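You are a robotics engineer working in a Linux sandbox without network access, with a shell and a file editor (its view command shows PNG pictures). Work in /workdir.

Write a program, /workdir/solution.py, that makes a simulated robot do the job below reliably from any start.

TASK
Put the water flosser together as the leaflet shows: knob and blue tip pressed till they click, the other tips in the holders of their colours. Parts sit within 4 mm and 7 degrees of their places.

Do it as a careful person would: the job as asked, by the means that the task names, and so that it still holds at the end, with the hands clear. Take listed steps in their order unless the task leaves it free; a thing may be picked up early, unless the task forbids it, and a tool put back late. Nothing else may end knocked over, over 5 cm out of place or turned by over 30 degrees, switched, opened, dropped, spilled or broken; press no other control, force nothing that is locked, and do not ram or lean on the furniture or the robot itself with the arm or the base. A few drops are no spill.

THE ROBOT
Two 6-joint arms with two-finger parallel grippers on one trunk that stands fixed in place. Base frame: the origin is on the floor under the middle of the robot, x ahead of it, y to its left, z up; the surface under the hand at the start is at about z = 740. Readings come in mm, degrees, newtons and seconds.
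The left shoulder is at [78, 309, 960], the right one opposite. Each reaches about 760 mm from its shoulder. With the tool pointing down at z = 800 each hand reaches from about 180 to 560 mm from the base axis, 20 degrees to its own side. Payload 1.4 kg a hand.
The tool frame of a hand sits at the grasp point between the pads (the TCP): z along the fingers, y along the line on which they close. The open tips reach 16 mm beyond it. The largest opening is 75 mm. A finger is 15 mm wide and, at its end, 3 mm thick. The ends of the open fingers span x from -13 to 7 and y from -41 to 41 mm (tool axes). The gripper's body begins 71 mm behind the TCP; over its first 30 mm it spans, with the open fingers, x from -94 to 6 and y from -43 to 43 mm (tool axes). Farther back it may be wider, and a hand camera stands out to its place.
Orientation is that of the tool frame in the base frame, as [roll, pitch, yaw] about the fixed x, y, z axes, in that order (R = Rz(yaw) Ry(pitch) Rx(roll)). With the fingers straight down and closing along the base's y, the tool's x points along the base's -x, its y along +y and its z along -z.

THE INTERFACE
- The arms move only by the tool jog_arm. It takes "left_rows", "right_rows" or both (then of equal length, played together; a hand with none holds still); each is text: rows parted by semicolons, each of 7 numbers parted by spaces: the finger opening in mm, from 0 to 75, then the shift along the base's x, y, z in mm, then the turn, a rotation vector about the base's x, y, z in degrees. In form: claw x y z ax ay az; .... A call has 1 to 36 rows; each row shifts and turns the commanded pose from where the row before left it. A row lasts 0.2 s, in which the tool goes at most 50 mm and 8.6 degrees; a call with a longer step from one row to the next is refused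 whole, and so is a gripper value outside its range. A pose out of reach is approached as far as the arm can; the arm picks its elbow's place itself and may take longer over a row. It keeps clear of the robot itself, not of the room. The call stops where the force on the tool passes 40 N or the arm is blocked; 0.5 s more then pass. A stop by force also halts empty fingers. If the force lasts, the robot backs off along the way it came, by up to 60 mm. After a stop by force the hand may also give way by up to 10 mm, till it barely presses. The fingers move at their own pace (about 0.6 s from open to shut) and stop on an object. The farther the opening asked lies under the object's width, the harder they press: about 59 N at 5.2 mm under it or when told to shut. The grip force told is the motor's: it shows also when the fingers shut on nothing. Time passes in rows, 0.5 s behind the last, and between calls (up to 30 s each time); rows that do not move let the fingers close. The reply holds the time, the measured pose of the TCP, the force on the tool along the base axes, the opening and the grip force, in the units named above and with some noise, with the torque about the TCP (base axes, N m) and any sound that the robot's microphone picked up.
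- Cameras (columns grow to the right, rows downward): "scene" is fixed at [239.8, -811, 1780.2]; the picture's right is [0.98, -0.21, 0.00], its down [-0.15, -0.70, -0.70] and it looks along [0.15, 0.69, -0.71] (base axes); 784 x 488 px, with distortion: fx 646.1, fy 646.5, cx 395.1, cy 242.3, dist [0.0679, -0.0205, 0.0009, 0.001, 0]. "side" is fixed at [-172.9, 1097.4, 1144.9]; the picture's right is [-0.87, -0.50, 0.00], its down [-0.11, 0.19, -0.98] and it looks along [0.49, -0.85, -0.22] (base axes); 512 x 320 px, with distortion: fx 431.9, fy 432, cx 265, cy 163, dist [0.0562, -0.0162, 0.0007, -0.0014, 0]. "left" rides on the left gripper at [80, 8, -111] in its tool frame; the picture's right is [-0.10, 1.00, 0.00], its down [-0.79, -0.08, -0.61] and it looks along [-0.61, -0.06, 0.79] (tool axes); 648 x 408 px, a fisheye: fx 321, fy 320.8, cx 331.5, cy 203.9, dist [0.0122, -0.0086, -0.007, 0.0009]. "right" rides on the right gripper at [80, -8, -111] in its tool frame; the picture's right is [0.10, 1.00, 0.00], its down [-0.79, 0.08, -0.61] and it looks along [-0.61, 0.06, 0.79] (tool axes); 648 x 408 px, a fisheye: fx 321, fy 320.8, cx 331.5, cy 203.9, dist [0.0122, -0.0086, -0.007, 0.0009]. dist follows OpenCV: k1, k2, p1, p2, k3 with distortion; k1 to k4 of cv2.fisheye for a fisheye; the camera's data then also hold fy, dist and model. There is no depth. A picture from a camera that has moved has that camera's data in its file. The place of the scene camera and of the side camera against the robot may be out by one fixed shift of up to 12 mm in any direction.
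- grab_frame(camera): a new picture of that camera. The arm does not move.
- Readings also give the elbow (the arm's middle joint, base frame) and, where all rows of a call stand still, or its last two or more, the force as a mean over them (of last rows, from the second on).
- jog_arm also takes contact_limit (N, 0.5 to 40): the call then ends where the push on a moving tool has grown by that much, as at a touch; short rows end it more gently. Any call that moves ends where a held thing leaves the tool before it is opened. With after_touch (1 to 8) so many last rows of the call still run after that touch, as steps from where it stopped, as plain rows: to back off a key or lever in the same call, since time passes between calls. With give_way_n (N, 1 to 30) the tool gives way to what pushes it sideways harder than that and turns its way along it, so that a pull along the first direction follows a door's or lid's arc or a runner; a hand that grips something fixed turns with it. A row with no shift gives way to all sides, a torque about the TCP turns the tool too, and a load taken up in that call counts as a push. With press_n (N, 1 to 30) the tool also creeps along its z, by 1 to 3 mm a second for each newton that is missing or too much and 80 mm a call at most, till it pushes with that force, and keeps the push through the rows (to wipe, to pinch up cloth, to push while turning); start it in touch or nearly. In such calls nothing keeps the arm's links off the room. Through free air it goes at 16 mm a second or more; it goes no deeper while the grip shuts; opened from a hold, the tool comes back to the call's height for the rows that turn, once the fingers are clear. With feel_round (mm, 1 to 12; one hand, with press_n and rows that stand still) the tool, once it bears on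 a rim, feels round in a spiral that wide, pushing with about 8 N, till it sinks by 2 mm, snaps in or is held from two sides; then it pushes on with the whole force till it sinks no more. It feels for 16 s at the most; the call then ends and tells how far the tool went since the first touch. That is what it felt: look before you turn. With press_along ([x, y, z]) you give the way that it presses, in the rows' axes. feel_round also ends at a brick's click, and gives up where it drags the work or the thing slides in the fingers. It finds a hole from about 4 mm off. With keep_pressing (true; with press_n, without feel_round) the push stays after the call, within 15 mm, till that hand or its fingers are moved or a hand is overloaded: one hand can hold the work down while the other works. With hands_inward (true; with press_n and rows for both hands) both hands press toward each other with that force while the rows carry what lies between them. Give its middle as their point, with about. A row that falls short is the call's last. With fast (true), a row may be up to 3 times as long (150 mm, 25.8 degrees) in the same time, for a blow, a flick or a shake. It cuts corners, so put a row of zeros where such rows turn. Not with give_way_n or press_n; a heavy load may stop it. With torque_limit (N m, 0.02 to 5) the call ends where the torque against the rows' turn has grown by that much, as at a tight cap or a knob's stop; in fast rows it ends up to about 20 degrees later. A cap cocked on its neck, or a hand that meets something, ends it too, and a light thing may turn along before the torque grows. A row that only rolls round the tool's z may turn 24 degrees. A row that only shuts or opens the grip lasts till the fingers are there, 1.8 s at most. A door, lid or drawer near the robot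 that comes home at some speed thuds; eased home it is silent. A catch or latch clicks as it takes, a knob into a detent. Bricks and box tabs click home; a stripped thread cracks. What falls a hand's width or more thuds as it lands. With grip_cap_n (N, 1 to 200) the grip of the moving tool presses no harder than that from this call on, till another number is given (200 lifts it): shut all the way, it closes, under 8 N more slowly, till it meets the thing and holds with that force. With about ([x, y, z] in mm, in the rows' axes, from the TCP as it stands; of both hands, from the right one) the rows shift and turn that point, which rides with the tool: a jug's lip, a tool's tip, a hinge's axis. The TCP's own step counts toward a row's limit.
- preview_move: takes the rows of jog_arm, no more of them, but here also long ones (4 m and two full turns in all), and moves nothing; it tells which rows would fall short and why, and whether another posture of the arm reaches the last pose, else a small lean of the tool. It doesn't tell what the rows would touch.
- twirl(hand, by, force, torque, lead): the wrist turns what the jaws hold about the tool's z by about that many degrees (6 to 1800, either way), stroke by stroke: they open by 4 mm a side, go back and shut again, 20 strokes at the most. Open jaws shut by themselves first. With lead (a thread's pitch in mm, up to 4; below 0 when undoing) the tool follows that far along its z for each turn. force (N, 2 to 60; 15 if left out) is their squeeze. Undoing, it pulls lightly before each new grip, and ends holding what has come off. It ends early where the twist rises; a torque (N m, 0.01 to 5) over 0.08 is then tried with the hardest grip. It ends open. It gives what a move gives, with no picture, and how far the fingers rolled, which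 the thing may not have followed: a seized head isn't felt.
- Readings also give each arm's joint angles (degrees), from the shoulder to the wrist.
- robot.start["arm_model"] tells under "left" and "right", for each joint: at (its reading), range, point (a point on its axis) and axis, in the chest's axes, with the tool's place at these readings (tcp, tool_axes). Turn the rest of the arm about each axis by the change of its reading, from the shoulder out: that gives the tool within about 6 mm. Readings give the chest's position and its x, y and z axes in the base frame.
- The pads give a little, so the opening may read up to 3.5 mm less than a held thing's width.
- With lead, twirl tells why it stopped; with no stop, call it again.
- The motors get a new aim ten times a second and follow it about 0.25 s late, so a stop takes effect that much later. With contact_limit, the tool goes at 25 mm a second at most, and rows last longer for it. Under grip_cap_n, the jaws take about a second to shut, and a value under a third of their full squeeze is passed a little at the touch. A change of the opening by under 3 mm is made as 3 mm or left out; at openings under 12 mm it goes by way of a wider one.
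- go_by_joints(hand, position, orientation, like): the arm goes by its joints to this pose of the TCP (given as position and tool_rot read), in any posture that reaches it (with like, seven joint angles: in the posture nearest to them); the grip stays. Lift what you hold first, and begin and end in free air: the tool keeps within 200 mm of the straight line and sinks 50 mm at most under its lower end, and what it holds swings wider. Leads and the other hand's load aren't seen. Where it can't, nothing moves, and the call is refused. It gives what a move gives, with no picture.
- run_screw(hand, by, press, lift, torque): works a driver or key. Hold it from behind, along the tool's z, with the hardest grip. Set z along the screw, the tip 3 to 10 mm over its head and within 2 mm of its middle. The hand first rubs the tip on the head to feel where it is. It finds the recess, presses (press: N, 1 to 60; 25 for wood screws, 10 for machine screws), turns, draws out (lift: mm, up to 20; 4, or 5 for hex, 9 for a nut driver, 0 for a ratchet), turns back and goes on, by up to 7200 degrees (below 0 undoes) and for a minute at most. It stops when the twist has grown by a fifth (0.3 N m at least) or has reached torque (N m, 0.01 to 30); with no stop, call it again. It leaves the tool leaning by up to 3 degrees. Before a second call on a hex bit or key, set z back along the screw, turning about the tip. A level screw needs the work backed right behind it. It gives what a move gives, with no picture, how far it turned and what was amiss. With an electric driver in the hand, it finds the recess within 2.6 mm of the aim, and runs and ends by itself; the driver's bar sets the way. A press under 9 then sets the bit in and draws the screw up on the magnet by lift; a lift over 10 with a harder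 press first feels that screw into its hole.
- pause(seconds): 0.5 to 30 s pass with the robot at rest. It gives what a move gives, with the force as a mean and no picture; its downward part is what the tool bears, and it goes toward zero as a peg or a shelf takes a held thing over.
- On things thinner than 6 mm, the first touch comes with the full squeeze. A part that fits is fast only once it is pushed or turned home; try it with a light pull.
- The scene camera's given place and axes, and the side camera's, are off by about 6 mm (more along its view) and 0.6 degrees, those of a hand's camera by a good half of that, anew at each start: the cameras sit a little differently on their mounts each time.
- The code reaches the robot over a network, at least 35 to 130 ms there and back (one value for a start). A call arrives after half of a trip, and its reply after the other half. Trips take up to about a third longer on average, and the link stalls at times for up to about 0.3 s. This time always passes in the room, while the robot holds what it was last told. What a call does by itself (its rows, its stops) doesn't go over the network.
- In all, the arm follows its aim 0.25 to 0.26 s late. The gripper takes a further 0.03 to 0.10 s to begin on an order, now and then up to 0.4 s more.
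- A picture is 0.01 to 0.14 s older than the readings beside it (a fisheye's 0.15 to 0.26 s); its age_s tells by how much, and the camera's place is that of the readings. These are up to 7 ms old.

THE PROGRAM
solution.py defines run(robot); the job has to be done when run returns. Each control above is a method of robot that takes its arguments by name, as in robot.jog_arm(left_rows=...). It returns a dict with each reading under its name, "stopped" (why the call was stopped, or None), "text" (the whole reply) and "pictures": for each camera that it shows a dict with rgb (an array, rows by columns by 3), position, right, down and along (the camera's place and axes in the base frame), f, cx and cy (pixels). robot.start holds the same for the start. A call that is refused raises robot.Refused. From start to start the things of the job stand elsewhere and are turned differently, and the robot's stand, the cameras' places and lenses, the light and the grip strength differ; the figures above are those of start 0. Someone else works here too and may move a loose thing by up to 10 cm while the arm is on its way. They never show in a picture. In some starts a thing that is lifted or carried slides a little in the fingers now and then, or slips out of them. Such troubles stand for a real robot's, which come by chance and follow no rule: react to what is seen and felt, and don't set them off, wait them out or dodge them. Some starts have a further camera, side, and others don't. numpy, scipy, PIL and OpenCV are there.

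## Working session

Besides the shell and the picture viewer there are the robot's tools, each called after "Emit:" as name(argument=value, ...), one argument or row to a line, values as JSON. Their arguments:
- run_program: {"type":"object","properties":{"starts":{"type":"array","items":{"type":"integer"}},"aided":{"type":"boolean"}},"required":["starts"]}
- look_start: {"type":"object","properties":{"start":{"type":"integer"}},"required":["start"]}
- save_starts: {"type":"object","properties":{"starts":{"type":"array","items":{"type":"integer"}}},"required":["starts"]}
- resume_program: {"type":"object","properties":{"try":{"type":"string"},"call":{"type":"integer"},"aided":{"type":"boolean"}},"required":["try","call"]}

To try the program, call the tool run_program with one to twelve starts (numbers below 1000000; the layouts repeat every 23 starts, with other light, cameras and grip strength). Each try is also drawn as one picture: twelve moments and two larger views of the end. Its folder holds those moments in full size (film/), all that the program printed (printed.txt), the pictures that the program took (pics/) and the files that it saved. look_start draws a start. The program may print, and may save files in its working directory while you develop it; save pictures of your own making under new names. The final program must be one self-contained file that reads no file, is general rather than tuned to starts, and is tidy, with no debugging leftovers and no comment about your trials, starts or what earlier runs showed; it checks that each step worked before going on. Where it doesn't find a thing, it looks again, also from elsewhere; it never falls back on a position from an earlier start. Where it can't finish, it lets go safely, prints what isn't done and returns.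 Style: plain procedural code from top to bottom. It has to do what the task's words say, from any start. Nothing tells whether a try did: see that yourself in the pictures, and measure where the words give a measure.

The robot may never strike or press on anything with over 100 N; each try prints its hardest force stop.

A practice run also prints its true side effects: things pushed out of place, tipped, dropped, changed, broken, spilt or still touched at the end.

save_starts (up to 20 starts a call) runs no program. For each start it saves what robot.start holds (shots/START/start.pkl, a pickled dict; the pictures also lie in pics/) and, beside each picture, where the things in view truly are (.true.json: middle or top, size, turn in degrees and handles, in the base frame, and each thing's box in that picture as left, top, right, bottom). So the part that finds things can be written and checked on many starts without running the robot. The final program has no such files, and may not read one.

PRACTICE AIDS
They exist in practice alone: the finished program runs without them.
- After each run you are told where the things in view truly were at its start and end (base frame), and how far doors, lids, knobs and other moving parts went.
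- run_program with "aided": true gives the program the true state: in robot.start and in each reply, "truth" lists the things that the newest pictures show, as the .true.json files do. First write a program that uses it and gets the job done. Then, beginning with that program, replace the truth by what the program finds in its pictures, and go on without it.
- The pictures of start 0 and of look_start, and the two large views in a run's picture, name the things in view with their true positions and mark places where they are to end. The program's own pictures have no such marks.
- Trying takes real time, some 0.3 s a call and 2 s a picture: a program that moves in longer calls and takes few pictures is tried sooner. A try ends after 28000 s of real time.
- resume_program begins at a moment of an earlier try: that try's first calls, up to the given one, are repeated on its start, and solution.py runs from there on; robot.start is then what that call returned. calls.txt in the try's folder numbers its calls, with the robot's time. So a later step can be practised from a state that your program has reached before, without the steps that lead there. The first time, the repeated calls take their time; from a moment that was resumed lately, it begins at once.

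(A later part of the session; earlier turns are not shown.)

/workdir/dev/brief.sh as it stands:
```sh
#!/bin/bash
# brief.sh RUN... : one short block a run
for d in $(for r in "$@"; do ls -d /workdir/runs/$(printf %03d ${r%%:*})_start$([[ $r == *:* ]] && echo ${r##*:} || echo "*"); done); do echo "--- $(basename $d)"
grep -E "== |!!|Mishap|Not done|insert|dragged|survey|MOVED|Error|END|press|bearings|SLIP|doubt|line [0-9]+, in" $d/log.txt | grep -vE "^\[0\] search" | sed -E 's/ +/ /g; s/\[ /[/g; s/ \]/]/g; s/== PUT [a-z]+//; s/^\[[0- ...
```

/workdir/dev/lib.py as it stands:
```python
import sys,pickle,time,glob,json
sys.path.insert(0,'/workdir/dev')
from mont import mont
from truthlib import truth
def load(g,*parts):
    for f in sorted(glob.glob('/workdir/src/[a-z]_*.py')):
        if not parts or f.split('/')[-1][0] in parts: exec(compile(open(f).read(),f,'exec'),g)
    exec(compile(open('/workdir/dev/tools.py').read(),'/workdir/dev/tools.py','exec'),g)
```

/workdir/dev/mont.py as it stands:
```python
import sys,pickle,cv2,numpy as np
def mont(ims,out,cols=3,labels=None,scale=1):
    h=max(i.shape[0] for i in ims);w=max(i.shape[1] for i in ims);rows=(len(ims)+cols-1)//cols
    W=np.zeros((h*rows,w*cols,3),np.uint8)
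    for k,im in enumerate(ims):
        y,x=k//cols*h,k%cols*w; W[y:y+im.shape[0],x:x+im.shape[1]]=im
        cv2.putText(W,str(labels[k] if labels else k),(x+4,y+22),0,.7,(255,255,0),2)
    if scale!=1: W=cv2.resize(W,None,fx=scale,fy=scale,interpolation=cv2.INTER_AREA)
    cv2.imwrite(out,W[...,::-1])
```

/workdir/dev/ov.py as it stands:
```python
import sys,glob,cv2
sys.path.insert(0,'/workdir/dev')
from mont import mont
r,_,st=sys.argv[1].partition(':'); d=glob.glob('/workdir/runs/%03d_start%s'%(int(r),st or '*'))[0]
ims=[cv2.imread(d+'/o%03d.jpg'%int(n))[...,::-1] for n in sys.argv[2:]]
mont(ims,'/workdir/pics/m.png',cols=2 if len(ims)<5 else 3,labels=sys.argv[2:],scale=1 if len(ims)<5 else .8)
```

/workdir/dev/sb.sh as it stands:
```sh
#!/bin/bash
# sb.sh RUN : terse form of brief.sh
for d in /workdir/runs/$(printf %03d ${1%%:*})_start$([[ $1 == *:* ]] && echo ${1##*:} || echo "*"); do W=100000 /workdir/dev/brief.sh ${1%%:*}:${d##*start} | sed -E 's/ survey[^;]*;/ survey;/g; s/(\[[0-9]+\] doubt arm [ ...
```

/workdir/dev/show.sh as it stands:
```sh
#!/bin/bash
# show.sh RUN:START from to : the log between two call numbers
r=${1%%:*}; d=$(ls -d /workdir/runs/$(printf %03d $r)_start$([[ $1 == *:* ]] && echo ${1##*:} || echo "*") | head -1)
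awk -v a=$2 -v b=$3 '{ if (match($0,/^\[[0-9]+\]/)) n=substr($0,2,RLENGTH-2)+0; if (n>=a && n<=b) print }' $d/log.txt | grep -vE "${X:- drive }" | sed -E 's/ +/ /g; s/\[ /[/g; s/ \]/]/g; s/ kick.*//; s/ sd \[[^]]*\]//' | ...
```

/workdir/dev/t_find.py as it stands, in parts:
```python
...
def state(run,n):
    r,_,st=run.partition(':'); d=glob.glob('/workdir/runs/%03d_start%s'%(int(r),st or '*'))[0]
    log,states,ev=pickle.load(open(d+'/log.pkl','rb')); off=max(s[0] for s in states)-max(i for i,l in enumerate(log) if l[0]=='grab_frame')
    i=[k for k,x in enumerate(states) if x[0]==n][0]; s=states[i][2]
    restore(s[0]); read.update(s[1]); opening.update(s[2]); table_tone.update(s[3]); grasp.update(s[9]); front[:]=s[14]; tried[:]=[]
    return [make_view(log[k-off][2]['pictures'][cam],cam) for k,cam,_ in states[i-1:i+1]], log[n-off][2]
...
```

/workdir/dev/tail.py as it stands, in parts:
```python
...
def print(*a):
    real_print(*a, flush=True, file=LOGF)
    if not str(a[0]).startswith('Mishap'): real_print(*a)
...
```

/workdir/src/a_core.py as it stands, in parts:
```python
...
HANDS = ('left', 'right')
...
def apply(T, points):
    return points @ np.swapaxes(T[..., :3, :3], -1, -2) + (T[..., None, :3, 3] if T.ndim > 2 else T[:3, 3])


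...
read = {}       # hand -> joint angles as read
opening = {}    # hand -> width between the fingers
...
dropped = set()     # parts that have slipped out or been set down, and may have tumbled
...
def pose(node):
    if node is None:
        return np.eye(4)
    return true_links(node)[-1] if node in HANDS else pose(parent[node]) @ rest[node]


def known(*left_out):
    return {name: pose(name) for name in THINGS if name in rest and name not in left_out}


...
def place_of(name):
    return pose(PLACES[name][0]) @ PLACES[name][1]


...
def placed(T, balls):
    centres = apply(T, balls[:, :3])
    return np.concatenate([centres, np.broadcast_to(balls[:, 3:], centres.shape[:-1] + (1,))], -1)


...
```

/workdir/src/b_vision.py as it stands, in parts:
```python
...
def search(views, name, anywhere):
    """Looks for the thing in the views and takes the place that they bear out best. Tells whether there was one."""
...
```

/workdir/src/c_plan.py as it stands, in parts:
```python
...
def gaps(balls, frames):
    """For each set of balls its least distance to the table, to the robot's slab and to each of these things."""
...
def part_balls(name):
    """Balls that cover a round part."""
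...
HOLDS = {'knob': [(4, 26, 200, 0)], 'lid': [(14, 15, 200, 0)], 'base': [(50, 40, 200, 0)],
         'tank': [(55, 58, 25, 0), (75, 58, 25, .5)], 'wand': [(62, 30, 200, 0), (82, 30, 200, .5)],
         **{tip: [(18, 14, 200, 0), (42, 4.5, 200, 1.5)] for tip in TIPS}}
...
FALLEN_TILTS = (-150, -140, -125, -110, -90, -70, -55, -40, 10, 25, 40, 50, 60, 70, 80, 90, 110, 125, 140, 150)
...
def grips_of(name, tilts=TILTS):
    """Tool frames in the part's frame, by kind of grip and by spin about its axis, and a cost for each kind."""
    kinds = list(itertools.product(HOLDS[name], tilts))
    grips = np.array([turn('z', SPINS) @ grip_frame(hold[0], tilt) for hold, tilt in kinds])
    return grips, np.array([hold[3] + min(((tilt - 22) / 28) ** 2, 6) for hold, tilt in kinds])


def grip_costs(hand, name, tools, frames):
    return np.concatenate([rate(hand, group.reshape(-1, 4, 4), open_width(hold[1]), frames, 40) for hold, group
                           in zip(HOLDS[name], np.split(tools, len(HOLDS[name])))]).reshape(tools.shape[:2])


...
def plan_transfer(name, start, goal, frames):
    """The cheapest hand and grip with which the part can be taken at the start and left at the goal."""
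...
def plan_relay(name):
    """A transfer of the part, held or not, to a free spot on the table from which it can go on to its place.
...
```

Emit:
run_program(
  starts=[1,2,3,6,9,13,17,20],
  aided=true,
)

```text
start 1: the program ran to its end; ended at 308 s after 183 calls; force stops 0; side effects: none; picture: runs/034_start1/film.png
truly, at the start (base frame, mm): flosser base middle [659.0, -39.0, 774.0], turned 89.0 degrees; flosser tank middle [438.0, -6.0, 792.0], turned 150.0 degrees; flosser tank lid middle [572.0, 136.0, 752.0], turned 51.0 degrees; flosser wand middle [664.0, 273.0, 799.0], turned 74.0 degrees; pink flosser tip middle [445.0, 331.0, 792.0], turned -80.0 degrees; yellow flosser tip middle [421.0, 464.0, 792.0], turned -80.0 degrees; green flosser tip middle [437.0, 375.0, 792.0], turned -80.0 degrees; pressure knob middle [600.0, 217.0, 748.0], turned 66.0 degrees; blue flosser tip middle [429.0, 419.0, 792.0], turned -80.0 degrees; tip block middle [435.0, 397.0, 750.0], turned -80.0 degrees
truly, at the end (base frame, mm): flosser base middle [473.0, -71.0, 774.0], turned -29.0 degrees; flosser tank middle [530.0, -77.0, 836.0], turned 33.0 degrees; flosser tank lid middle [571.0, 102.0, 752.0], turned 69.0 degrees; flosser wand middle [438.0, -26.0, 843.0], turned -100.0 degrees; pink flosser tip middle [445.0, 331.0, 792.0], turned -80.0 degrees; yellow flosser tip middle [421.0, 464.0, 792.0], turned -80.0 degrees; green flosser tip middle [437.0, 375.0, 792.0], turned -80.0 degrees; pressure knob middle [599.0, 238.0, 748.0], turned 58.0 degrees; blue flosser tip middle [429.0, 419.0, 792.0], turned -80.0 degrees; tip block middle [435.0, 397.0, 750.0], turned -80.0 degrees
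The flosser is put together.

start 2: the program ran to its end; ended at 190 s after 81 calls; force stops 0; side effects: none; picture: runs/034_start2/film.png
truly, at the start (base frame, mm): flosser base middle [598.0, -21.0, 774.0], turned 149.0 degrees; flosser tank middle [661.0, -194.0, 792.0], turned 68.0 degrees; flosser tank lid middle [423.0, -157.0, 752.0], turned 52.0 degrees; flosser wand middle [641.0, 350.0, 799.0], turned -122.0 degrees; pink flosser tip middle [511.0, 137.0, 792.0], turned -66.0 degrees; yellow flosser tip middle [457.0, 261.0, 792.0], turned -66.0 degrees; green flosser tip middle [493.0, 179.0, 792.0], turned -66.0 degrees; pressure knob middle [369.0, 44.0, 748.0], turned 27.0 degrees; blue flosser tip middle [475.0, 220.0, 792.0], turned -66.0 degrees; tip block middle [486.0, 200.0, 750.0], turned -66.0 degrees
truly, at the end (base frame, mm): flosser base middle [598.0, -20.0, 774.0], turned 149.0 degrees; flosser tank middle [757.0, -166.0, 769.0], turned -175.0 degrees; flosser tank lid middle [423.0, -157.0, 752.0], turned 52.0 degrees; flosser wand middle [641.0, 350.0, 799.0], turned -122.0 degrees; pink flosser tip middle [511.0, 137.0, 792.0], turned -66.0 degrees; yellow flosser tip middle [457.0, 261.0, 792.0], turned -66.0 degrees; green flosser tip middle [493.0, 179.0, 792.0], turned -66.0 degrees; pressure knob middle [369.0, 44.0, 748.0], turned 27.0 degrees; blue flosser tip middle [475.0, 220.0, 792.0], turned -66.0 degrees; tip block middle [486.0, 200.0, 750.0], turned -66.0 degrees
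Not done: tank, wand

start 3: the program ran to its end; ended at 400 s after 164 calls; force stops 0; side effects: none; picture: runs/034_start3/film.png
truly, at the start (base frame, mm): flosser base middle [480.0, 22.0, 774.0], turned 111.0 degrees; flosser tank middle [689.0, -224.0, 792.0], turned 134.0 degrees; flosser tank lid middle [402.0, -201.0, 752.0], turned 77.0 degrees; flosser wand middle [545.0, 167.0, 799.0], turned 82.0 degrees; pink flosser tip middle [412.0, 192.0, 792.0], turned -113.0 degrees; yellow flosser tip middle [465.0, 316.0, 792.0], turned -113.0 degrees; green flosser tip middle [430.0, 233.0, 792.0], turned -113.0 degrees; pressure knob middle [633.0, 0.0, 748.0], turned 80.0 degrees; blue flosser tip middle [448.0, 275.0, 792.0], turned -113.0 degrees; tip block middle [440.0, 253.0, 750.0], turned -113.0 degrees
truly, at the end (base frame, mm): flosser base middle [480.0, 22.0, 774.0], turned 111.0 degrees; flosser tank middle [440.0, 63.0, 836.0], turned 5.0 degrees; flosser tank lid middle [402.0, -201.0, 752.0], turned 77.0 degrees; flosser wand middle [764.0, 120.0, 755.0], turned 177.0 degrees; pink flosser tip middle [412.0, 192.0, 792.0], turned -113.0 degrees; yellow flosser tip middle [465.0, 316.0, 792.0], turned -113.0 degrees; green flosser tip middle [430.0, 233.0, 792.0], turned -113.0 degrees; pressure knob middle [633.0, -4.0, 748.0], turned 83.0 degrees; blue flosser tip middle [448.0, 275.0, 792.0], turned -113.0 degrees; tip block middle [440.0, 253.0, 750.0], turned -113.0 degrees
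Not done: wand

start 6: the program ran to its end; ended at 465 s after 267 calls; force stops 1, the hardest at 40 N; side effects: none; picture: runs/034_start6/film.png
truly, at the start (base frame, mm): flosser base middle [538.0, 86.0, 774.0], turned -58.0 degrees; flosser tank middle [459.0, -190.0, 792.0], turned -121.0 degrees; flosser tank lid middle [556.0, -119.0, 752.0], turned -5.0 degrees; flosser wand middle [387.0, -4.0, 799.0], turned 87.0 degrees; pink flosser tip middle [364.0, 174.0, 792.0], turned -73.0 degrees; yellow flosser tip middle [324.0, 303.0, 792.0], turned -73.0 degrees; green flosser tip middle [350.0, 217.0, 792.0], turned -73.0 degrees; pressure knob middle [365.0, -84.0, 748.0], turned -47.0 degrees; blue flosser tip middle [337.0, 260.0, 792.0], turned -73.0 degrees; tip block middle [346.0, 239.0, 750.0], turned -73.0 degrees
truly, at the end (base frame, mm): flosser base middle [523.0, 80.0, 774.0], turned -107.0 degrees; flosser tank middle [530.0, 23.0, 836.0], turned 4.0 degrees; flosser tank lid middle [556.0, -119.0, 752.0], turned -5.0 degrees; flosser wand middle [559.0, 124.0, 843.0], turned -151.0 degrees; pink flosser tip middle [364.0, 174.0, 792.0], turned -73.0 degrees; yellow flosser tip middle [324.0, 303.0, 792.0], turned -73.0 degrees; green flosser tip middle [350.0, 217.0, 792.0], turned -73.0 degrees; pressure knob middle [358.0, -68.0, 748.0], turned -67.0 degrees; blue flosser tip middle [337.0, 260.0, 792.0], turned -73.0 degrees; tip block middle [346.0, 239.0, 750.0], turned -73.0 degrees
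The flosser is put together.

start 9: the program ran to its end; ended at 403 s after 203 calls; force stops 0; side effects: none; picture: runs/034_start9/film.png
truly, at the start (base frame, mm): flosser base middle [336.0, -26.0, 774.0], turned 109.0 degrees; flosser tank middle [539.0, -33.0, 792.0], turned 180.0 degrees; flosser tank lid middle [438.0, -276.0, 752.0], turned -77.0 degrees; flosser wand middle [342.0, 200.0, 799.0], turned 27.0 degrees; pink flosser tip middle [493.0, 99.0, 792.0], turned -112.0 degrees; yellow flosser tip middle [543.0, 224.0, 792.0], turned -112.0 degrees; green flosser tip middle [510.0, 141.0, 792.0], turned -112.0 degrees; pressure knob middle [288.0, -281.0, 748.0], turned -86.0 degrees; blue flosser tip middle [526.0, 182.0, 792.0], turned -112.0 degrees; tip block middle [520.0, 161.0, 750.0], turned -112.0 degrees
truly, at the end (base frame, mm): flosser base middle [497.0, -99.0, 774.0], turned -74.0 degrees; flosser tank middle [533.0, -142.0, 836.0], turned 87.0 degrees; flosser tank lid middle [438.0, -276.0, 752.0], turned -77.0 degrees; flosser wand middle [509.0, 28.0, 755.0], turned 99.0 degrees; pink flosser tip middle [493.0, 99.0, 792.0], turned -112.0 degrees; yellow flosser tip middle [544.0, 224.0, 792.0], turned -112.0 degrees; green flosser tip middle [510.0, 141.0, 792.0], turned -112.0 degrees; pressure knob middle [288.0, -281.0, 748.0], turned -86.0 degrees; blue flosser tip middle [527.0, 182.0, 792.0], turned -112.0 degrees; tip block middle [520.0, 161.0, 750.0], turned -112.0 degrees
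Not done: wand

start 13: the program ran to its end; ended at 510 s after 306 calls; force stops 0; side effects: none; picture: runs/034_start13/film.png
truly, at the start (base frame, mm): flosser base middle [497.0, 94.0, 774.0], turned 105.0 degrees; flosser tank middle [495.0, -241.0, 792.0], turned 95.0 degrees; flosser tank lid middle [333.0, -244.0, 752.0], turned -33.0 degrees; flosser wand middle [621.0, 225.0, 799.0], turned 98.0 degrees; pink flosser tip middle [376.0, 303.0, 792.0], turned -66.0 degrees; yellow flosser tip middle [320.0, 427.0, 792.0], turned -66.0 degrees; green flosser tip middle [357.0, 344.0, 792.0], turned -66.0 degrees; pressure knob middle [370.0, -66.0, 748.0], turned 40.0 degrees; blue flosser tip middle [339.0, 386.0, 792.0], turned -66.0 degrees; tip block middle [350.0, 366.0, 750.0], turned -66.0 degrees; leaflet middle [701.0, -32.0, 873.0], turned -91.0 degrees
truly, at the end (base frame, mm): flosser base middle [468.0, 23.0, 774.0], turned -77.0 degrees; flosser tank middle [501.0, -22.0, 836.0], turned 68.0 degrees; flosser tank lid middle [338.0, -252.0, 752.0], turned -31.0 degrees; flosser wand middle [477.0, 79.0, 843.0], turned -151.0 degrees; pink flosser tip middle [376.0, 303.0, 792.0], turned -66.0 degrees; yellow flosser tip middle [320.0, 427.0, 792.0], turned -66.0 degrees; green flosser tip middle [357.0, 344.0, 792.0], turned -66.0 degrees; pressure knob middle [370.0, -66.0, 748.0], turned 40.0 degrees; blue flosser tip middle [339.0, 386.0, 792.0], turned -66.0 degrees; tip block middle [350.0, 366.0, 750.0], turned -66.0 degrees
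The flosser is put together.

start 17: the program ran to its end; ended at 206 s after 81 calls; force stops 0; side effects: none; picture: runs/034_start17/film.png
truly, at the start (base frame, mm): flosser base middle [591.0, 93.0, 774.0], turned -93.0 degrees; flosser tank middle [755.0, 154.0, 792.0], turned 112.0 degrees; flosser tank lid middle [518.0, -167.0, 752.0], turned -53.0 degrees; flosser wand middle [571.0, 235.0, 799.0], turned -87.0 degrees; pink flosser tip middle [471.0, 257.0, 792.0], turned -102.0 degrees; yellow flosser tip middle [500.0, 389.0, 792.0], turned -102.0 degrees; green flosser tip middle [481.0, 301.0, 792.0], turned -102.0 degrees; pressure knob middle [484.0, -3.0, 748.0], turned -74.0 degrees; blue flosser tip middle [490.0, 345.0, 792.0], turned -102.0 degrees; tip block middle [487.0, 322.0, 750.0], turned -102.0 degrees
truly, at the end (base frame, mm): flosser base middle [591.0, 93.0, 774.0], turned -93.0 degrees; flosser tank middle [543.0, 333.0, 769.0], turned -12.0 degrees; flosser tank lid middle [518.0, -167.0, 752.0], turned -53.0 degrees; flosser wand middle [571.0, 235.0, 799.0], turned -87.0 degrees; pink flosser tip middle [471.0, 257.0, 792.0], turned -103.0 degrees; yellow flosser tip middle [500.0, 389.0, 792.0], turned -102.0 degrees; green flosser tip middle [480.0, 301.0, 792.0], turned -103.0 degrees; pressure knob middle [484.0, -3.0, 748.0], turned -74.0 degrees; blue flosser tip middle [490.0, 345.0, 792.0], turned -102.0 degrees; tip block middle [487.0, 323.0, 750.0], turned -102.0 degrees
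Not done: tank, wand

start 20: the program ran to its end; ended at 1802 s after 585 calls; force stops 0; side effects: wf wand on the floor; picture: runs/034_start20/film.png
truly, at the start (base frame, mm): flosser base middle [569.0, 129.0, 774.0], turned -91.0 degrees; flosser tank middle [532.0, -126.0, 792.0], turned -47.0 degrees; flosser tank lid middle [519.0, -241.0, 752.0], turned 72.0 degrees; flosser wand middle [387.0, 45.0, 799.0], turned -126.0 degrees; pink flosser tip middle [389.0, 135.0, 792.0], turned -99.0 degrees; yellow flosser tip middle [411.0, 269.0, 792.0], turned -99.0 degrees; green flosser tip middle [396.0, 180.0, 792.0], turned -99.0 degrees; pressure knob middle [385.0, -119.0, 748.0], turned -169.0 degrees; blue flosser tip middle [403.0, 224.0, 792.0], turned -99.0 degrees; tip block middle [401.0, 202.0, 750.0], turned -99.0 degrees
truly, at the end (base frame, mm): flosser base middle [509.0, 100.0, 774.0], turned -97.0 degrees; flosser tank middle [524.0, 46.0, 836.0], turned -64.0 degrees; flosser tank lid middle [519.0, -241.0, 752.0], turned 72.0 degrees; flosser wand middle [314.0, -619.0, 15.0], turned 177.0 degrees; pink flosser tip middle [389.0, 135.0, 792.0], turned -99.0 degrees; yellow flosser tip middle [411.0, 269.0, 792.0], turned -99.0 degrees; green flosser tip middle [396.0, 180.0, 792.0], turned -99.0 degrees; pressure knob middle [385.0, -119.0, 748.0], turned -169.0 degrees; blue flosser tip middle [403.0, 224.0, 792.0], turned -99.0 degrees; tip block middle [401.0, 202.0, 750.0], turned -99.0 degrees
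Not done: wand
```

```bash
cd /workdir; diff <(cat src_v6/*.py) <(cat src/*.py); for s in 2 3 9 17 20; do W=100000 dev/sb.sh 34:$s | sed -E 's/(Mishap: no grip suited the [a-z]+ (doubt )?(\[[0-9]+\] search [^;]*)?(\[[0-9]+\] survey; )?)+/NOGRIP* /g; s/(Mishap: not seen anywhere: [a-z]+ (doubt )?)+/NOTSEEN* /g' | cut -c1-900; done; grep -h "TRUE \(tank\|wand\)" runs/034_start{2,3,9,17}/log.txt | awk 'NR%6==1' | sed -E 's/ +/ /g' | cut -c1-130 | head -14
```

```text
200a201
> dropped = set()     # parts that have slipped out or been set down, and may have tumbled
898c899
<     if located and (name in missing or fallen(pose(name))):
---
>     if located and (name in missing | dropped or fallen(pose(name))):
1325d1325
< dropped = set()     # parts that have slipped out or been set down, and may have tumbled
1559c1559,1560
<         if parent.get(name) is None and (lacking([name]) or views[0]['seen'][name] < 0):
---
>         share = views[0]['seen'].get(name, 0)
>         if parent.get(name) is None and (lacking([name]) or share < 0 or name in dropped and 0 < share < .6):
--- 034_start2
[8] ROUND+ [8] tank R55/40: 1 [22] == DROP tank [657 -162 815] 15 Mishap: the tank slipped out of the right hand [28] search tank True (([760, -214, 766]), 89) MOVED 118 [28] survey; NOGRIP* [64] ROUND['tank', 'wand'] [72] ROUND['tank', 'wand'] [80] ROUND['tank', 'wand'] Not done: tank, wand [81] END real 241 s 

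--- 034_start3
[8] ROUND+ [8] tank R55/40: 1 [28] == DROP tank [638 -142 848] 14 <thud> Mishap: the tank slipped out of the right hand doubt [34] search tank True (([532, -275, 769]), 90) MOVED 172 [34] survey; [34] tank R55/40: 9 [37] search blue True (([465 , 419, 746]), 95) MOVED 139 ins OK; [64] wand L62/30: 1 [83] == DROP wand [518 85 850] 13 Mishap: the wand slipped out of the left hand doubt [89] search blue True (([459, 280, 746]), 1) MOVED 139 doubt [113] search wand True (([774, 185 , 759]), 94) MOVED 257 [113] survey; NOGRIP* doubt [147] ROUND['wand'] doubt [155] ROUND['wand'] doubt [163] ROUND['wand'] Not done: wand [164] END real 486 s 

--- 034_start9
[8] ROUND+ [8] tank R55/20: 1 [30] == DROP tank [455 -18 843] 13 <thud> Mishap: the tank slipped out of the right hand [36] search tank True (([428, 20, 767]), 91) MOVED 56 [36] survey; [36] base R50/20: 1 [55] dragged [457 -102 -147]; [55] base R50/20: 1 [75] dragged [500 -104 -74]; [75] tank R55/80: 9 [88] SLIP tank right [1 -0 -5] agree 117 181 ins pr3 OK; [115] wand L62/30: 1 [139] SLIP wand left [-2 -1 -34] agree 54 125 [140] == DROP wand [426 28 787] 17 Mishap: the wand slipped out of the left hand [152] search wand True (([454, 12, 756]), 92) MOVED 36 [152] survey; NOGRIP* [186] ROUND['wand'] [194] ROUND['wand'] [202] ROUND['wand'] Not done: wand [203] END real 488 s 

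--- 034_start17
doubt [8] ROUND+ [8] tank L75/70: 6 [23] == DROP tank [766 169 825] 15 Mishap: the tank slipped out of the left hand [30] search tank True (([536, 307, 754]), 26) MOVED 269 [30] survey; [30] tank L55/40: 1 [33] search tank True (([536, 289, 767]), 87) MOVED 22 Mishap: the tank was not where it had been NOGRIP* [64] ROUND['tank', 'wand'] doubt [72] ROUND['tank', 'wand'] doubt [80] ROUND['tank', 'wand'] Not done: tank, wand [81] END real 279 s 

--- 034_start20
doubt [8] ROUND+ [8] tank L55/40: 1 [23] == DROP tank [563 2 826] 14 Mishap: the tank slipped out of the left hand [28] survey; [28] tank L55/30: 1 [31] search tank True (([525, -54, 767]), 86) MOVED 181 Mishap: the tank was not where it had been [31] base L50/20: 1 [52] dragged [514 102 -96]; [52] tank L55/40:10 ins pr3 no; [99] tank R55/30: 1 OK; [123] wand L62/20: 1 [141] SLIP wand left [-4 6 -34] agree 36 127 [142] !! jog_arm stopped in row 7 (left hand): the held thing left the tool [] Mishap: the wand slipped out of the left hand [143] bearings [-0 0 -0 0 0 0] <thud> doubt [171] search blue True (([427, 310 , 746]), 1) MOVED 87 [175] search blue True (([409, 225, 746]), 1) MOVED 87 doubt NOTSEEN* [199] wand L82/30: 1 Mishap: the wand was not where it had been doubt NOTSEEN* [257] wand L62/20: 2 Mishap: the wand was not where it had been doubt [265] search green True (([417, 261, 74

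[28] TRUE tank [757.0, -166.0, 769.0] tilt 90 est [ 754.9 -162.1 768.2] axis [-6.5 56.9 1.5]
[68] TRUE tank [757.0, -166.0, 769.0] tilt 90 est [ 754.4 -162.9 766.7] axis [-6.6 56.9 1.5]
[89] TRUE wand [764.0, 120.0, 755.0] tilt 90 est [518.6 87.5 799.5] axis [ 0. 0. 57.3]
[101] TRUE wand [764.0, 120.0, 755.0] tilt 90 est [540.6 80.5 799.4] axis [ 0.1 0.1 57.3]
[120] TRUE wand [764.0, 120.0, 755.0] tilt 90 est [772.5 126.2 755.8] axis [ -2.3 -57.1 -3.7]
[147] TRUE wand [764.0, 120.0, 755.0] tilt 90 est [772.2 126.4 756.3] axis [ -2.3 -57.1 -3.7]
[58] TRUE tank [403.0, 71.0, 768.0] tilt 90 est [405.5 68. 767.9] axis [-24.4 51.9 -0.1]
[175] TRUE wand [509.0, 28.0, 755.0] tilt 90 est [512.4 22.7 755.3] axis [56.5 9.4 -1.1]
[33] TRUE tank [543.0, 333.0, 769.0] tilt 90 est [546.9 341.3 770. ] axis [10.9 56.2 2.6]
```

```bash
cd /workdir && grep -h "SLIP" runs/0[123]*/log.txt | sed -E 's/ +/ /g; s/\[ /[/g' | awk '{v=$0; sub(/.*(left|right) \[/,"",v); sub(/\].*/,"",v); split(v,a," "); if (a[3]<-6) printf "%s:%.0f ", $3, a[3]}'; echo; grep -l "held thing left" runs/0*/log.txt | while read f; do grep -A1 "held thing left" $f | grep Mishap | sed "s|^|$(basename $(dirname $f)) |" | cut -c1-50; done; python dev/ov.py 34:9 180 186 && cp pics/m.png pics/a.png; python dev/ov.py 34:17 32 64 && python -c "
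import cv2,numpy as np
a,b=cv2.imread('/workdir/pics/a.png'),cv2.imread('/workdir/pics/m.png'); w=min(a.shape[1],b.shape[1]); cv2.imwrite('/workdir/pics/m.png',np.vstack([a[:,:w],b[:,:w]]))"
```

```text
tank:-35 wand:-8 tank:-34 wand:-35 wand:-10 wand:-34 tank:-46 wand:-35 wand:-34 
023_start108 Mishap: the base slipped out of the l
025_start130 Mishap: the tank slipped out of the r
027_start130 Mishap: the tank slipped out of the r
028_start147 Mishap: the tank slipped out of the r
030_start8 Mishap: the knob slipped out of the lef
033_start166 Mishap: the tank slipped out of the l
034_start20 Mishap: the wand slipped out of the le[ WARN:0@0.007] global loadsave.cpp:275 findDecoder imread_('/workdir/runs/034_start9/o180.jpg'): can't open/read file: check file path/integrity
Traceback (most recent call last):
  File "/workdir/dev/ov.py", line 5, in <module>
    ims=[cv2.imread(d+'/o%03d.jpg'%int(n))[...,::-1] for n in sys.argv[2:]]
         ~~~~~~~~~~~~~~~~~~~~~~~~~~~~~~~~~^^^^^^^^^^
TypeError: 'NoneType' object is not subscriptable
[ WARN:0@0.005] global loadsave.cpp:275 findDecoder imread_('/workdir/pics/a.png'): can't open/read file: check file path/integrity
Traceback (most recent call last):
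  File "<string>", line 3, in <module>
    a,b=cv2.imread('/workdir/pics/a.png'),cv2.imread('/workdir/pics/m.png'); w=min(a.shape[1],b.shape[1]); cv2.imwrite('/workdir/pics/m.png',np.vstack([a[:,:w],b[:,:w]]))
                                                                                   ^^^^^^^
AttributeError: 'NoneType' object has no attribute 'shape'
```

View /workdir/pics/m.png

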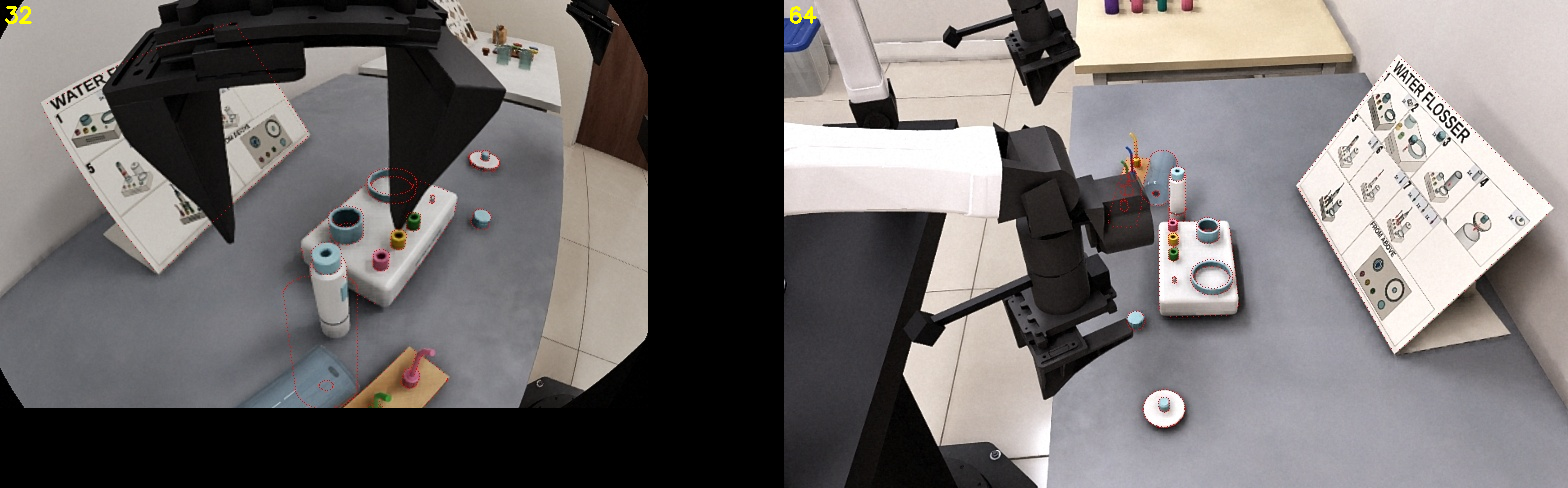

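```bash
cd /workdir/dev && cat > t_stuck.py <<'EOF'
# t_stuck.py RUN:START,name,call .. : which grips are open to a dropped part
from t_find import *
import t_find as t
for a in sys.argv[1:]:
    run,name,n=a.split(','); state(run,int(n)); dropped.add(name)
    for h in HANDS: opening[h]=75
    T=pose(name); print(a,apply(T,np.array([0,0,55.])).round(),T[:3,2].round(2),'gaps',dict((k,round(g)) for k,g in zip(['table','slab',*known(name)],gaps(placed(T,part_balls(name)),known(name))) if g<50))
    keep=HOLDS[name]
    for hs in ([h[0] for h in keep],(15,),(35,),(95,)):
        HOLDS[name]=[(h,)+keep[0][1:] for h in hs]
        grips,_=grips_of(name,FALLEN_TILTS); out=[]
        for hand in HANDS:
            c=grip_costs(hand,name,T@grips,known()); k=np.unravel_index(c.argmin(),c.shape)
            out.append('%s n=%d min %.1f tilt %d'%(hand[0],np.isfinite(c).sum(),c.min(),FALLEN_TILTS[k[0]%len(FALLEN_TILTS)]))
        p=plan_transfer(name,T,place_of(name),known()); r=plan_relay(name) if any('n=0' not in o for o in out) else dict(total=np.inf)
        print('   ',hs,out,'direct %.1f relay %.1f'%(p['cost'],r['total']))
    HOLDS[name]=keep
EOF
python t_stuck.py 34:9,wand,186 34:17,tank,64 34:2,tank,64 34:3,wand,147; cat t_lie.py
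```

```text
34:9,wand,186 [508.  22. 755.] [ 0.99  0.16 -0.02] gaps {'table': 0, 'base': 6, 'block': 21}
    [62, 82] ['l n=0 min inf tilt -150', 'r n=0 min inf tilt -150'] direct inf relay inf
    (15,) ['l n=1 min 6.6 tilt 140', 'r n=1 min 7.7 tilt 140'] direct inf relay 22.6
    (35,) ['l n=0 min inf tilt -150', 'r n=0 min inf tilt -150'] direct inf relay inf
    (95,) ['l n=1 min 5.2 tilt 110', 'r n=0 min inf tilt -150'] direct inf relay 15.8
34:17,tank,64 [547. 344. 769.] [0.21 0.98 0.02] gaps {'table': -1, 'block': 2, 'wand': 32, 'blue': 17, 'green': 18, 'yellow': 18, 'pink': 43}
    [55, 75] ['l n=0 min inf tilt -150', 'r n=0 min inf tilt -150'] direct inf relay inf
    (15,) ['l n=0 min inf tilt -150', 'r n=0 min inf tilt -150'] direct inf relay inf
    (35,) ['l n=0 min inf tilt -150', 'r n=0 min inf tilt -150'] direct inf relay inf
    (95,) ['l n=0 min inf tilt -150', 'r n=0 min inf tilt -150'] direct inf relay inf
34:2,tank,64 [ 754. -160.  767.] [-0.12  0.99  0.03] gaps {'table': -3, 'leaflet': 34}
    [55, 75] ['l n=0 min inf tilt -150', 'r n=0 min inf tilt -150'] direct inf relay inf
    (15,) ['l n=0 min inf tilt -150', 'r n=0 min inf tilt -150'] direct inf relay inf
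    (35,) ['l n=0 min inf tilt -150', 'r n=0 min inf tilt -150'] direct inf relay inf
    (95,) ['l n=0 min inf tilt -150', 'r n=0 min inf tilt -150'] direct inf relay inf
34:3,wand,147 [772. 131. 757.] [-0.04 -1.   -0.06] gaps {'table': -1, 'leaflet': 2}
    [62, 82] ['l n=0 min inf tilt -150', 'r n=0 min inf tilt -150'] direct inf relay inf
    (15,) ['l n=0 min inf tilt -150', 'r n=0 min inf tilt -150'] direct inf relay inf
    (35,) ['l n=0 min inf tilt -150', 'r n=0 min inf tilt -150'] direct inf relay inf
    (95,) ['l n=0 min inf tilt -150', 'r n=0 min inf tilt -150'] direct inf relay inf
# t_lie.py name seed count : how many fallen poses can be brought to their place
from t_find import *
name=sys.argv[1]; rng=np.random.default_rng(int(sys.argv[2])); import re
for st in rng.choice(range(131,142),int(sys.argv[3])):
    L=open('/workdir/runs/025_start%d/log.txt'%st).read(); n0=int(re.search(r'\[(\d+)\] == TAKE '+name,L)[1])
    n=max(int(m) for m in re.findall(r'\[(\d+)\] look',L) if int(m)<=n0); state("25:%d"%st,n); front[:]=[330]
    a,b=pose(name)[:2,3],place_of(name)[:2,3]
    while True:
        xy=a+(b-a)*rng.uniform()+rng.normal(size=2)*70; yaw=rng.uniform(-180,180)
        T=shift(*xy,TABLE)@turn('z',yaw)@SEARCHES[name][0][1][0]@shift(*-middle_of(name)); T[2,3]=TABLE+SEARCHES[name][0][1][0][2,3]
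        if len(sys.argv)>4: T=shift(*xy,TABLE+15.6)@turn('x',180)
        if xy[0]>300 and gaps(placed(T,part_balls(name)),known(name))[1:].min()>0: break
    settle(name,None,T,[1]*6); t=time.time()
    p=plan_transfer(name,T,place_of(name),known()); r=plan_relay(name) if p['cost']>15 else dict(cost=np.inf,total=np.inf)
    tk=min(grip_costs(h,name,T@grips_of(name,FALLEN_TILTS)[0],known()).min() for h in HANDS)
    dr=min(p['cost'],r['total'])>=60 and not rides('wand','base') and plan_drag(list(ORDER[ORDER.index(name):]))
    print(name,st,xy.round(),'%4.0f'%yaw,'gap %2.0f'%gaps(placed(T,part_balls(name)),known(name))[1:].min(),'take %4.1f'%tk,describe(p),describe(r),'%.1f'%r['total'],'OK' if min(p['cost'],r['total'])<60 else 'DRAG' if dr else 'FAR' if tk>99 else 'BAD','%.0fs'%(time.time()-t),flush=True)
```

```bash
cd /workdir/dev && sed -e "s/^name=sys.argv\[1\];/import os\nname=sys.argv[1]; HOLDS[name]=HOLDS[name]+[(float(h),)+HOLDS[name][0][1:3]+(3,) for h in os.environ.get('H','').split()];/" t_lie.py > t_lie2.py
f(){ H="$2" python t_lie2.py $1 5 24 | awk -v l="$1 +$2" '{c[$(NF-1)]++} END {printf "%s:", l; for (k in c) printf " %s=%d", k, c[k]; print ""}'; }
(f wand ""; f wand "92"; f wand "20 92") > /tmp/w.txt & (f tank ""; f tank "90"; f tank "25 90") > /tmp/t.txt; wait; cat /tmp/w.txt /tmp/t.txt
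```

```text
wand +: FAR=4 OK=20
wand +92: FAR=4 OK=20
wand +20 92: FAR=3 OK=21
tank +: FAR=2 OK=22
tank +90: FAR=2 OK=22
tank +25 90: FAR=2 OK=22
```

```bash
cd /workdir && for s in 1 6 13; do W=100000 dev/sb.sh 34:$s | sed -E 's/\(the readings[^)]*\)//' | cut -c1-1500; done
```

```text
--- 034_start1
[8] ROUND+ [8] tank R55/50: 2 [21] SLIP tank right [2 3 -45] agree 75 116 [22] == DROP tank [536 11 767] 16 Mishap: the tank slipped out of the right hand [30] survey; [30] tank R55/50: 2 ins pr2 OK; [81] wand L62/60: 3 [101] == DROP wand [683 206 811] 15 Mishap: the wand slipped out of the left hand [109] search wand True (([639, 203, 754]), 88) MOVED 50 [109] survey; [109] base R50/50: 6 [128] dragged [479 -75 -29]; [128] wand L62/40: 8 ins pr2 OK; [182] ROUND[] [183] END real 366 s 

--- 034_start6
[8] ROUND+ [8] tank L55/40: 1 [33] !! jog_arm stopped in row 8 (left hand): the arm was blocked (hand on something outside) [] Mishap: the left arm was stopped on its way [34] bearings [0 0 -0 0 -0 0] [35] tank R55/40: 1 [39] search tank True (([460, -130, 739]), 1) MOVED 55 Mishap: the tank was not where it had been [39] tank L55/40: 1 [63] == DROP tank [466 -99 822] 14 Mishap: the tank slipped out of the left hand [68] search tank True (([450, -464, 756]), 58) MOVED 364 [68] survey; [68] base L50/20: 1 [78] !! jog_arm stopped in row 5 (left hand): the force on the tool passed its limit at 40 N  [] [89] search tank True (([451, -461, 766]), 88) MOVED 8 [89] dragged [507 114 -106]; [90] bearings [-0 0 -0 0 -0 -0] [90] base L50/30: 1 [107] dragged [502 116 -117]; [107] tank R55/40:13 ins pr2 OK; [183] wand L62/20: 1 [198] == DROP wand [430 37 829] 14 Mishap: the wand slipped out of the left hand doubt [204] search wand True (([415, 4 , 752]), 88) MOVED 40 [204] survey; [204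] base L50/30: 1 [222] dragged [528 86 -107]; [222] wand R62/60: 7 ins OK; [266] ROUND[] [267] END real 514 s 

--- 034_start13
[8] ROUND+ [8] tank R55/40: 1 [22] == DROP tank [459 -23 850] 13 Mishap: the tank slipped out of the right hand [28] search tank True (([389, -178, 763]), 68) MOVED 172 [28] survey; [28] tank L55/50:10 [31] search tank True (([293, -215, 770]), 91) MOVED 103 Mishap: the tank was not where it had been [31] base L50/20: 1 [56] dragged [461 81 174]; [56] tank R55/70: 5 Mishap: the tank was not where it had been [60] base L50/30: 2 [80] dragged [471 20 -76]; [80] tank L55/80:10 [97] SLIP tank left [16 -3 0] agree 126 225 ins pr3 OK; [118] wand L62/30: 1 [143] == DROP wand [580 192 829] 14 Mishap: the wand slipped out of the left hand [149] search wand True (([585, 219, 755]), 89) MOVED 30 [149] survey; [149] wand L62/70: 7 Mishap: the fingers missed the wand [201] wand L62/110:12 [244] == SET DOWN wand no; [257] wand L62/60: 3 ins OK; [305] ROUND[] [306] END real 549 s 
```

```bash
cd /workdir && SEEN=1 X=zzz W=170 dev/show.sh 34:6 8 39 | sed -E 's/ (blo|lea|blu|gre|yel|pin|kno|wan):-?[0-9.]+//g; s/ dq \[[^]]*\]//' | grep -v "search [bgyp]"; SEEN=1 X=zzz W=170 dev/show.sh 34:6 68 90 | sed -E 's/ (blo|lea|blu|gre|yel|pin|kno|wan):-?[0-9.]+//g; s/ dq \[[^]]*\]//' | grep -v "search [bgyp]"
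```

```text
[8] look scene tan:0.9
[8] == ROUND ['tank', 'wand'] 
[8] == TAKE tank L55/40: 1.5 
[9] drive r n3 go [-55.9 -144.3 -7.6] res [0.8 -0.8 -0.9] F [4.8 -1.3 1.3]
[10] drive l n3 go [103.6 -517.1 -25.5] res [-3.3 -5.4 0.7] F [-3.3 4.8 -0.4]
[11] look left tan:0.9 lid:1.0 | in tool [69.5 16.3 183.6] axis [-36. -1.1 -44.6]
[12] look scene bas:0.2
[13] drive l n4 go [12.6 1.3 -61.7] res [-1.6 1.5 -3.8] F [0.2 -1.6 1.9]
[14] look left tan:-0.1 lid:0.4 | in tool [32.3 4.5 130.2] axis [-36.5 -0.7 -44.2]
[15] drive l n2 go [20.9 -18.4 -25.3] res [0.4 0.6 -1.4] F [-6.9 7.3 0.]
[16] look left tan:-0.1 lid:0.5 | in tool [37.1 -1.2 92.8] axis [-36.9 0.2 -43.9]
[17] drive l n2 go [13.5 -16.6 -23.6] res [6.9 -6.8 24.8] F [-6.3 5.7 5.2]
[18] look left tan:-0.1 lid:0.6 | in tool [65.1 -1.8 72.4] axis [-39.1 0.7 -41.9]
[19] drive l n2 go [-5.8 5.7 -26.2] res [7.4 -4.5 28.2] F [3.9 -4.7 3.7]
[20] drive l n2 go [-7.4 4.5 -28.2] res [14.1 -6.9 27.2] F [0.8 1.3 8.6]
[21] drive l n2 go [-14.1 6.9 -27.2] res [13.8 -8.1 30.4] F [5.1 -4.2 4.1]
[30] home [-5.8 5.9 -26.2] calls 12 res [18.8 -17.4 29.6]
[31] look left tan:-0.1 | in tool [92.2 -12. 41.8] axis [-47.8 5.1 -31.1]
[32] drive l n2 go [-18.8 17.3 -29.6] res [12.3 -10.6 31.9] F [4.5 -4.2 4.5]
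[33] !! jog_arm stopped in row 8 (left hand): the arm was blocked (hand on something outside); the commanded pose is now the measured one []
Mishap: the left arm was stopped on its way
[34] bearings [0.1 0. -0.1 0. -0. 0.]
[35] drive l n4 go [-45.6 47.2 24.1] res [-9.5 9. -29.8] F [4.1 -5.1 -2.3]
[35] == TAKE tank R55/40: 1.9 
[36] drive l n3 go [-94.2 511.6 117.9] res [-4.6 -2.3 -7.5] F [-0.4 -1.3 -2.6]
[37] drive r n3 go [82.2 171.7 -24.7] res [-0.7 1.3 -1.6] F [4.5 0.4 0.4]
[38] look right bas:0.8 tan:-0.1 lid:-0.1 | in tool [73.1 -0.3 187.6] axis [-35.7 -0.5 -44.8]
[39] look scene bas:0.5 tan:-1.0 lid:0.6
[39] search tank True (array([460.8, -130.6, 739.]), 1) MOVED 55
[39] search lid False (array([558.5, -114.9, 739.]), 0) 
Mishap: the tank was not where it had been
[39] == TAKE tank L55/40: 1.6 
[68] look scene bas:0.9
[68] search tank False (array([466.8, -101.4, 740.]), 0) 
[68] TRUE tank [401.0, -476.0, 769.0] tilt 90 est [466.8 -101.4 792.5] axis [0. 0. 57.3]
[68] search tank True (array([450.6, -464.6, 756.1]), 58) MOVED 364
[68] TRUE tank [401.0, -476.0, 769.0] tilt 90 est [406.5 -470.8 783.8] axis [-48.2 -6.7 30.3]
[68] survey base:6/0 block:6/-0 leaflet:6/-0 tank:58!! wand:6 lid:4 knob:6 blue:7 green:7 yellow:7 pink:6
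[68] == STEP tank False
[68] == TAKE base L50/20: 1.2 (array([542.2, 89.6, -57.8]), array([500., 120., -110.]))
[69] drive l n3 go [121.5 -88. -25.5] res [0.9 -1.3 -1.5] F [-3.4 2.5 -1.2]
[70] look left bas:0.9 lid:0.9 | in tool [42.3 -59. 198.6] axis [-19.3 0.1 -53.9]
[71] look scene bas:0.9 tan:0.5
[72] drive l n4 go [2.2 -2.5 -68.3] res [-2.9 1.8 -2.6] F [-0.1 -0.6 1.7]
[73] look left bas:0.9 lid:0.8 | in tool [18.6 -57.9 131.5] axis [-19.2 0. -54.]
[74] drive l n2 go [14. 1.8 -33.1] res [-2.3 -2.7 -2.5] F [-7.3 2.1 0.]
[75] look left bas:0.9 lid:0.8 | in tool [13.9 -52.4 94.1] axis [-18.8 0.4 -54.1]
[76] drive l n2 go [14.4 8.3 -26.6] res [3.7 -1.2 5.6] F [-4.5 0.8 0.7]
[77] look left bas:0.9 lid:0.6 | in tool [29. -53.5 68.1] axis [-20.6 -0.6 -53.5]
[78] !! jog_arm stopped in row 5 (left hand): the force on the tool passed its limit at 40 N (the readings are from after the stop); the commanded pose is now the measure
[80] home [-4.3 1. -6.3] calls 3 res [-0.1 0.4 -0.2]
[81] look left bas:0.9 lid:0.5 | in tool [22.3 -56.7 62.7] axis [-19.8 0.2 -53.8]
[82] claw (0, 200) 39.7 59.0
[83] look left bas:0.9 lid:0.5 | at [0. 0. 0.] lean 0.0 | in tool [22.3 -56.5 62.7] axis [-19.8 0.2 -53.8]
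[86] claw (55.7,) 55.7 0.1
[87] drive l n4 go [-20.6 15.4 65.2] res [0.9 -0.6 0.1] F [6.2 -1.6 -1.2]
[88] look left bas:0.9 tan:-0.1 lid:0.8 | in tool [24.8 -57.5 130.7] axis [-21.6 0.8 -53.1]
[89] look scene bas:0.9 tan:0.6
[89] search tank True (array([451.4, -461.9, 766.5]), 88) MOVED 8
[89] TRUE tank [401.0, -476.0, 769.0] tilt 90 est [399.4 -469. 768.1] axis [-56.7 -7.8 1.7]
[89] dragged [507.5 114.7 -106.7] base:8/-1 block:9/-0 leaflet:8/-1 tank:64!! wand:8 lid:7 knob:8 blue:9 green:9 yellow:9 pink:8
[89] == STEP tank False
[90] bearings [-0. 0.1 -0.1 0.2 -0.2 -0.]
[90] == TAKE base L50/30: 1.3 (array([507.5, 114.7, -106.7]), array([500., 120., -120.]))
```

```bash
cd /workdir && cat > dev/t_app.py <<'EOF'
import re,glob,collections
C=collections.Counter()
for f in sorted(glob.glob('/workdir/runs/02[5-9]_*/log.txt')+glob.glob('/workdir/runs/03*_*/log.txt')):
    for m in re.finditer(r'\[(\d+)\] == TAKE (\w+) ([LR])(.*?)(claw \(0, \d+\) [\d.]+|Mishap: [^\n]*|== STEP)(\n?[^\n]*\n?[^\n]*)',open(f).read().replace('\n[','\n ['),re.S):
        name,hand=m[2],{'L':'left','R':'right'}[m[3]]
        sh=[float((re.search(name[:3]+r':(-?[\d.]+)',l) or [0,0])[1]) for l in re.findall(r'look '+hand+r'([^\n|]*)',m[4])]
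        end='ok' if m[5].startswith('claw') and 'missed' not in m[6] else 'missed' if m[5].startswith('claw') else m[5][8:30]
        pat=''.join('+' if s>0 else '0' if s==0 else '-' if s>-.5 else 'X' for s in sh[:4])
        C[(pat,end if end in('ok','missed') else 'mishap')]+=1
        if end in('ok','missed') and pat[1:3]!='++' and len(pat)>2 and 'dropped' not in f: print(f.split('/')[-2],m[1],name,pat,end) if ('-' in pat[1:3] or 'X' in pat) and not f.split('/')[-2].startswith(('029','026')) else 0
print(sorted(C.items(),key=lambda x:-x[1]))
EOF
python dev/t_app.py
```

```text
025_start130 172 tank +--+ missed
025_start137 104 knob +--- ok
028_start152 151 knob ++-+ ok
030_start4 165 knob +--- ok
030_start9 241 knob +--+ missed
[(('++++', 'ok'), 526), (('+++0', 'ok'), 18), (('---', 'mishap'), 12), (('++X', 'mishap'), 10), (('+++-', 'ok'), 10), (('-', 'mishap'), 8), (('+X', 'mishap'), 6), (('X', 'mishap'), 6), (('+', 'mishap'), 5), (('++++', 'mishap'), 3), (('X--', 'mishap'), 2), (('+--+', 'missed'), 2), (('+---', 'ok'), 2), (('+---', 'missed'), 2), (('++++', 'missed'), 2), (('0+++', 'ok'), 1), (('+-X', 'mishap'), 1), (('++-+', 'ok'), 1), (('+++X', 'missed'), 1), (('++--', 'missed'), 1), (('+++X', 'ok'), 1), (('-+++', 'missed'), 1), (('+---', 'mishap'), 1)]
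```

```bash
cd /workdir && cat > dev/t_off.py <<'EOF'
import re,glob,numpy as np
out=[]
for f in sorted(glob.glob('/workdir/runs/02[5-9]_*/log.txt')+glob.glob('/workdir/runs/03*_*/log.txt')):
    for m in re.finditer(r'\[(\d+)\] == TAKE (\w+) ([LR])(.*?)(claw \(0, \d+\) [\d.]+|Mishap: [^\n]*|== STEP)',open(f).read(),re.S):
        h=re.findall(r'home \[([^\]]*)\]',m[4])
        if h: out.append((round(max(np.linalg.norm(np.array(x.split(),float)) for x in h),1),f.split('/')[-2],m[1],m[2],m[5][:22]))
out.sort(reverse=True); print(len(out)); [print(o) for o in out[:9]]
EOF
python dev/t_off.py; SEEN=1 W=150 dev/show.sh 25:137 100 118 | sed -E 's/ (blo|lea|blu|gre|yel|pin|lid|tan|wan):-?[0-9.]+//g' | head -14
```

```text
284
(np.float64(32.2), '034_start13', '149', 'wand', 'claw (0, 200) 0.0')
(np.float64(27.5), '034_start6', '8', 'tank', 'Mishap: the left arm w')
(np.float64(15.0), '030_start9', '241', 'knob', 'claw (0, 200) 0.0')
(np.float64(13.7), '028_start153', '227', 'lid', 'claw (0, 200) 15.0')
(np.float64(10.1), '028_start153', '89', 'knob', 'claw (0, 200) 25.0')
(np.float64(9.8), '029_start6', '175', 'lid', 'claw (0, 200) 14.5')
(np.float64(7.8), '032_start158', '242', 'green', 'claw (0, 200) 3.7')
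(np.float64(7.7), '034_start6', '68', 'base', 'claw (0, 200) 39.7')
(np.float64(7.3), '030_start8', '348', 'knob', 'Mishap: the right hand')
[101] claw (55.2,) 54.9 0.1
[103] look left bas:0.9 | in tool [63.2 -31.2 115.] axis [-21.4 0.2 -53.1]
[104] look scene bas:0.9
[104] dragged [477.1 84.8 -74.2] 
[104] == STEP knob False
[104] == TAKE knob L 4/20: 3.5 
[106] look left bas:0.6 kno:0.6 | at [-1.9 -8.1 1.2] lean 3.2
[107] look scene bas:0.9 kno:0.9 | at [-1.9 -8.1 1.2] lean 3.4
[109] look left bas:0.9 kno:-0.1 | at [-1.9 -8. 1.2] lean 3.4
[111] look left bas:0.8 kno:-0.1 | at [-1.8 -8. 1.2] lean 3.4
[113] look left bas:0.7 kno:-0.1 | at [-1.8 -8. 1.2] lean 3.4
[114] claw (0, 200) 28.3 55.1
[115] look left bas:0.7 kno:0.4 | at [-0.4 -7.8 1.8] lean 5.6 | in tool [-0.1 1.1 21.8] axis [-18.1 -1.8 -54.4]
```

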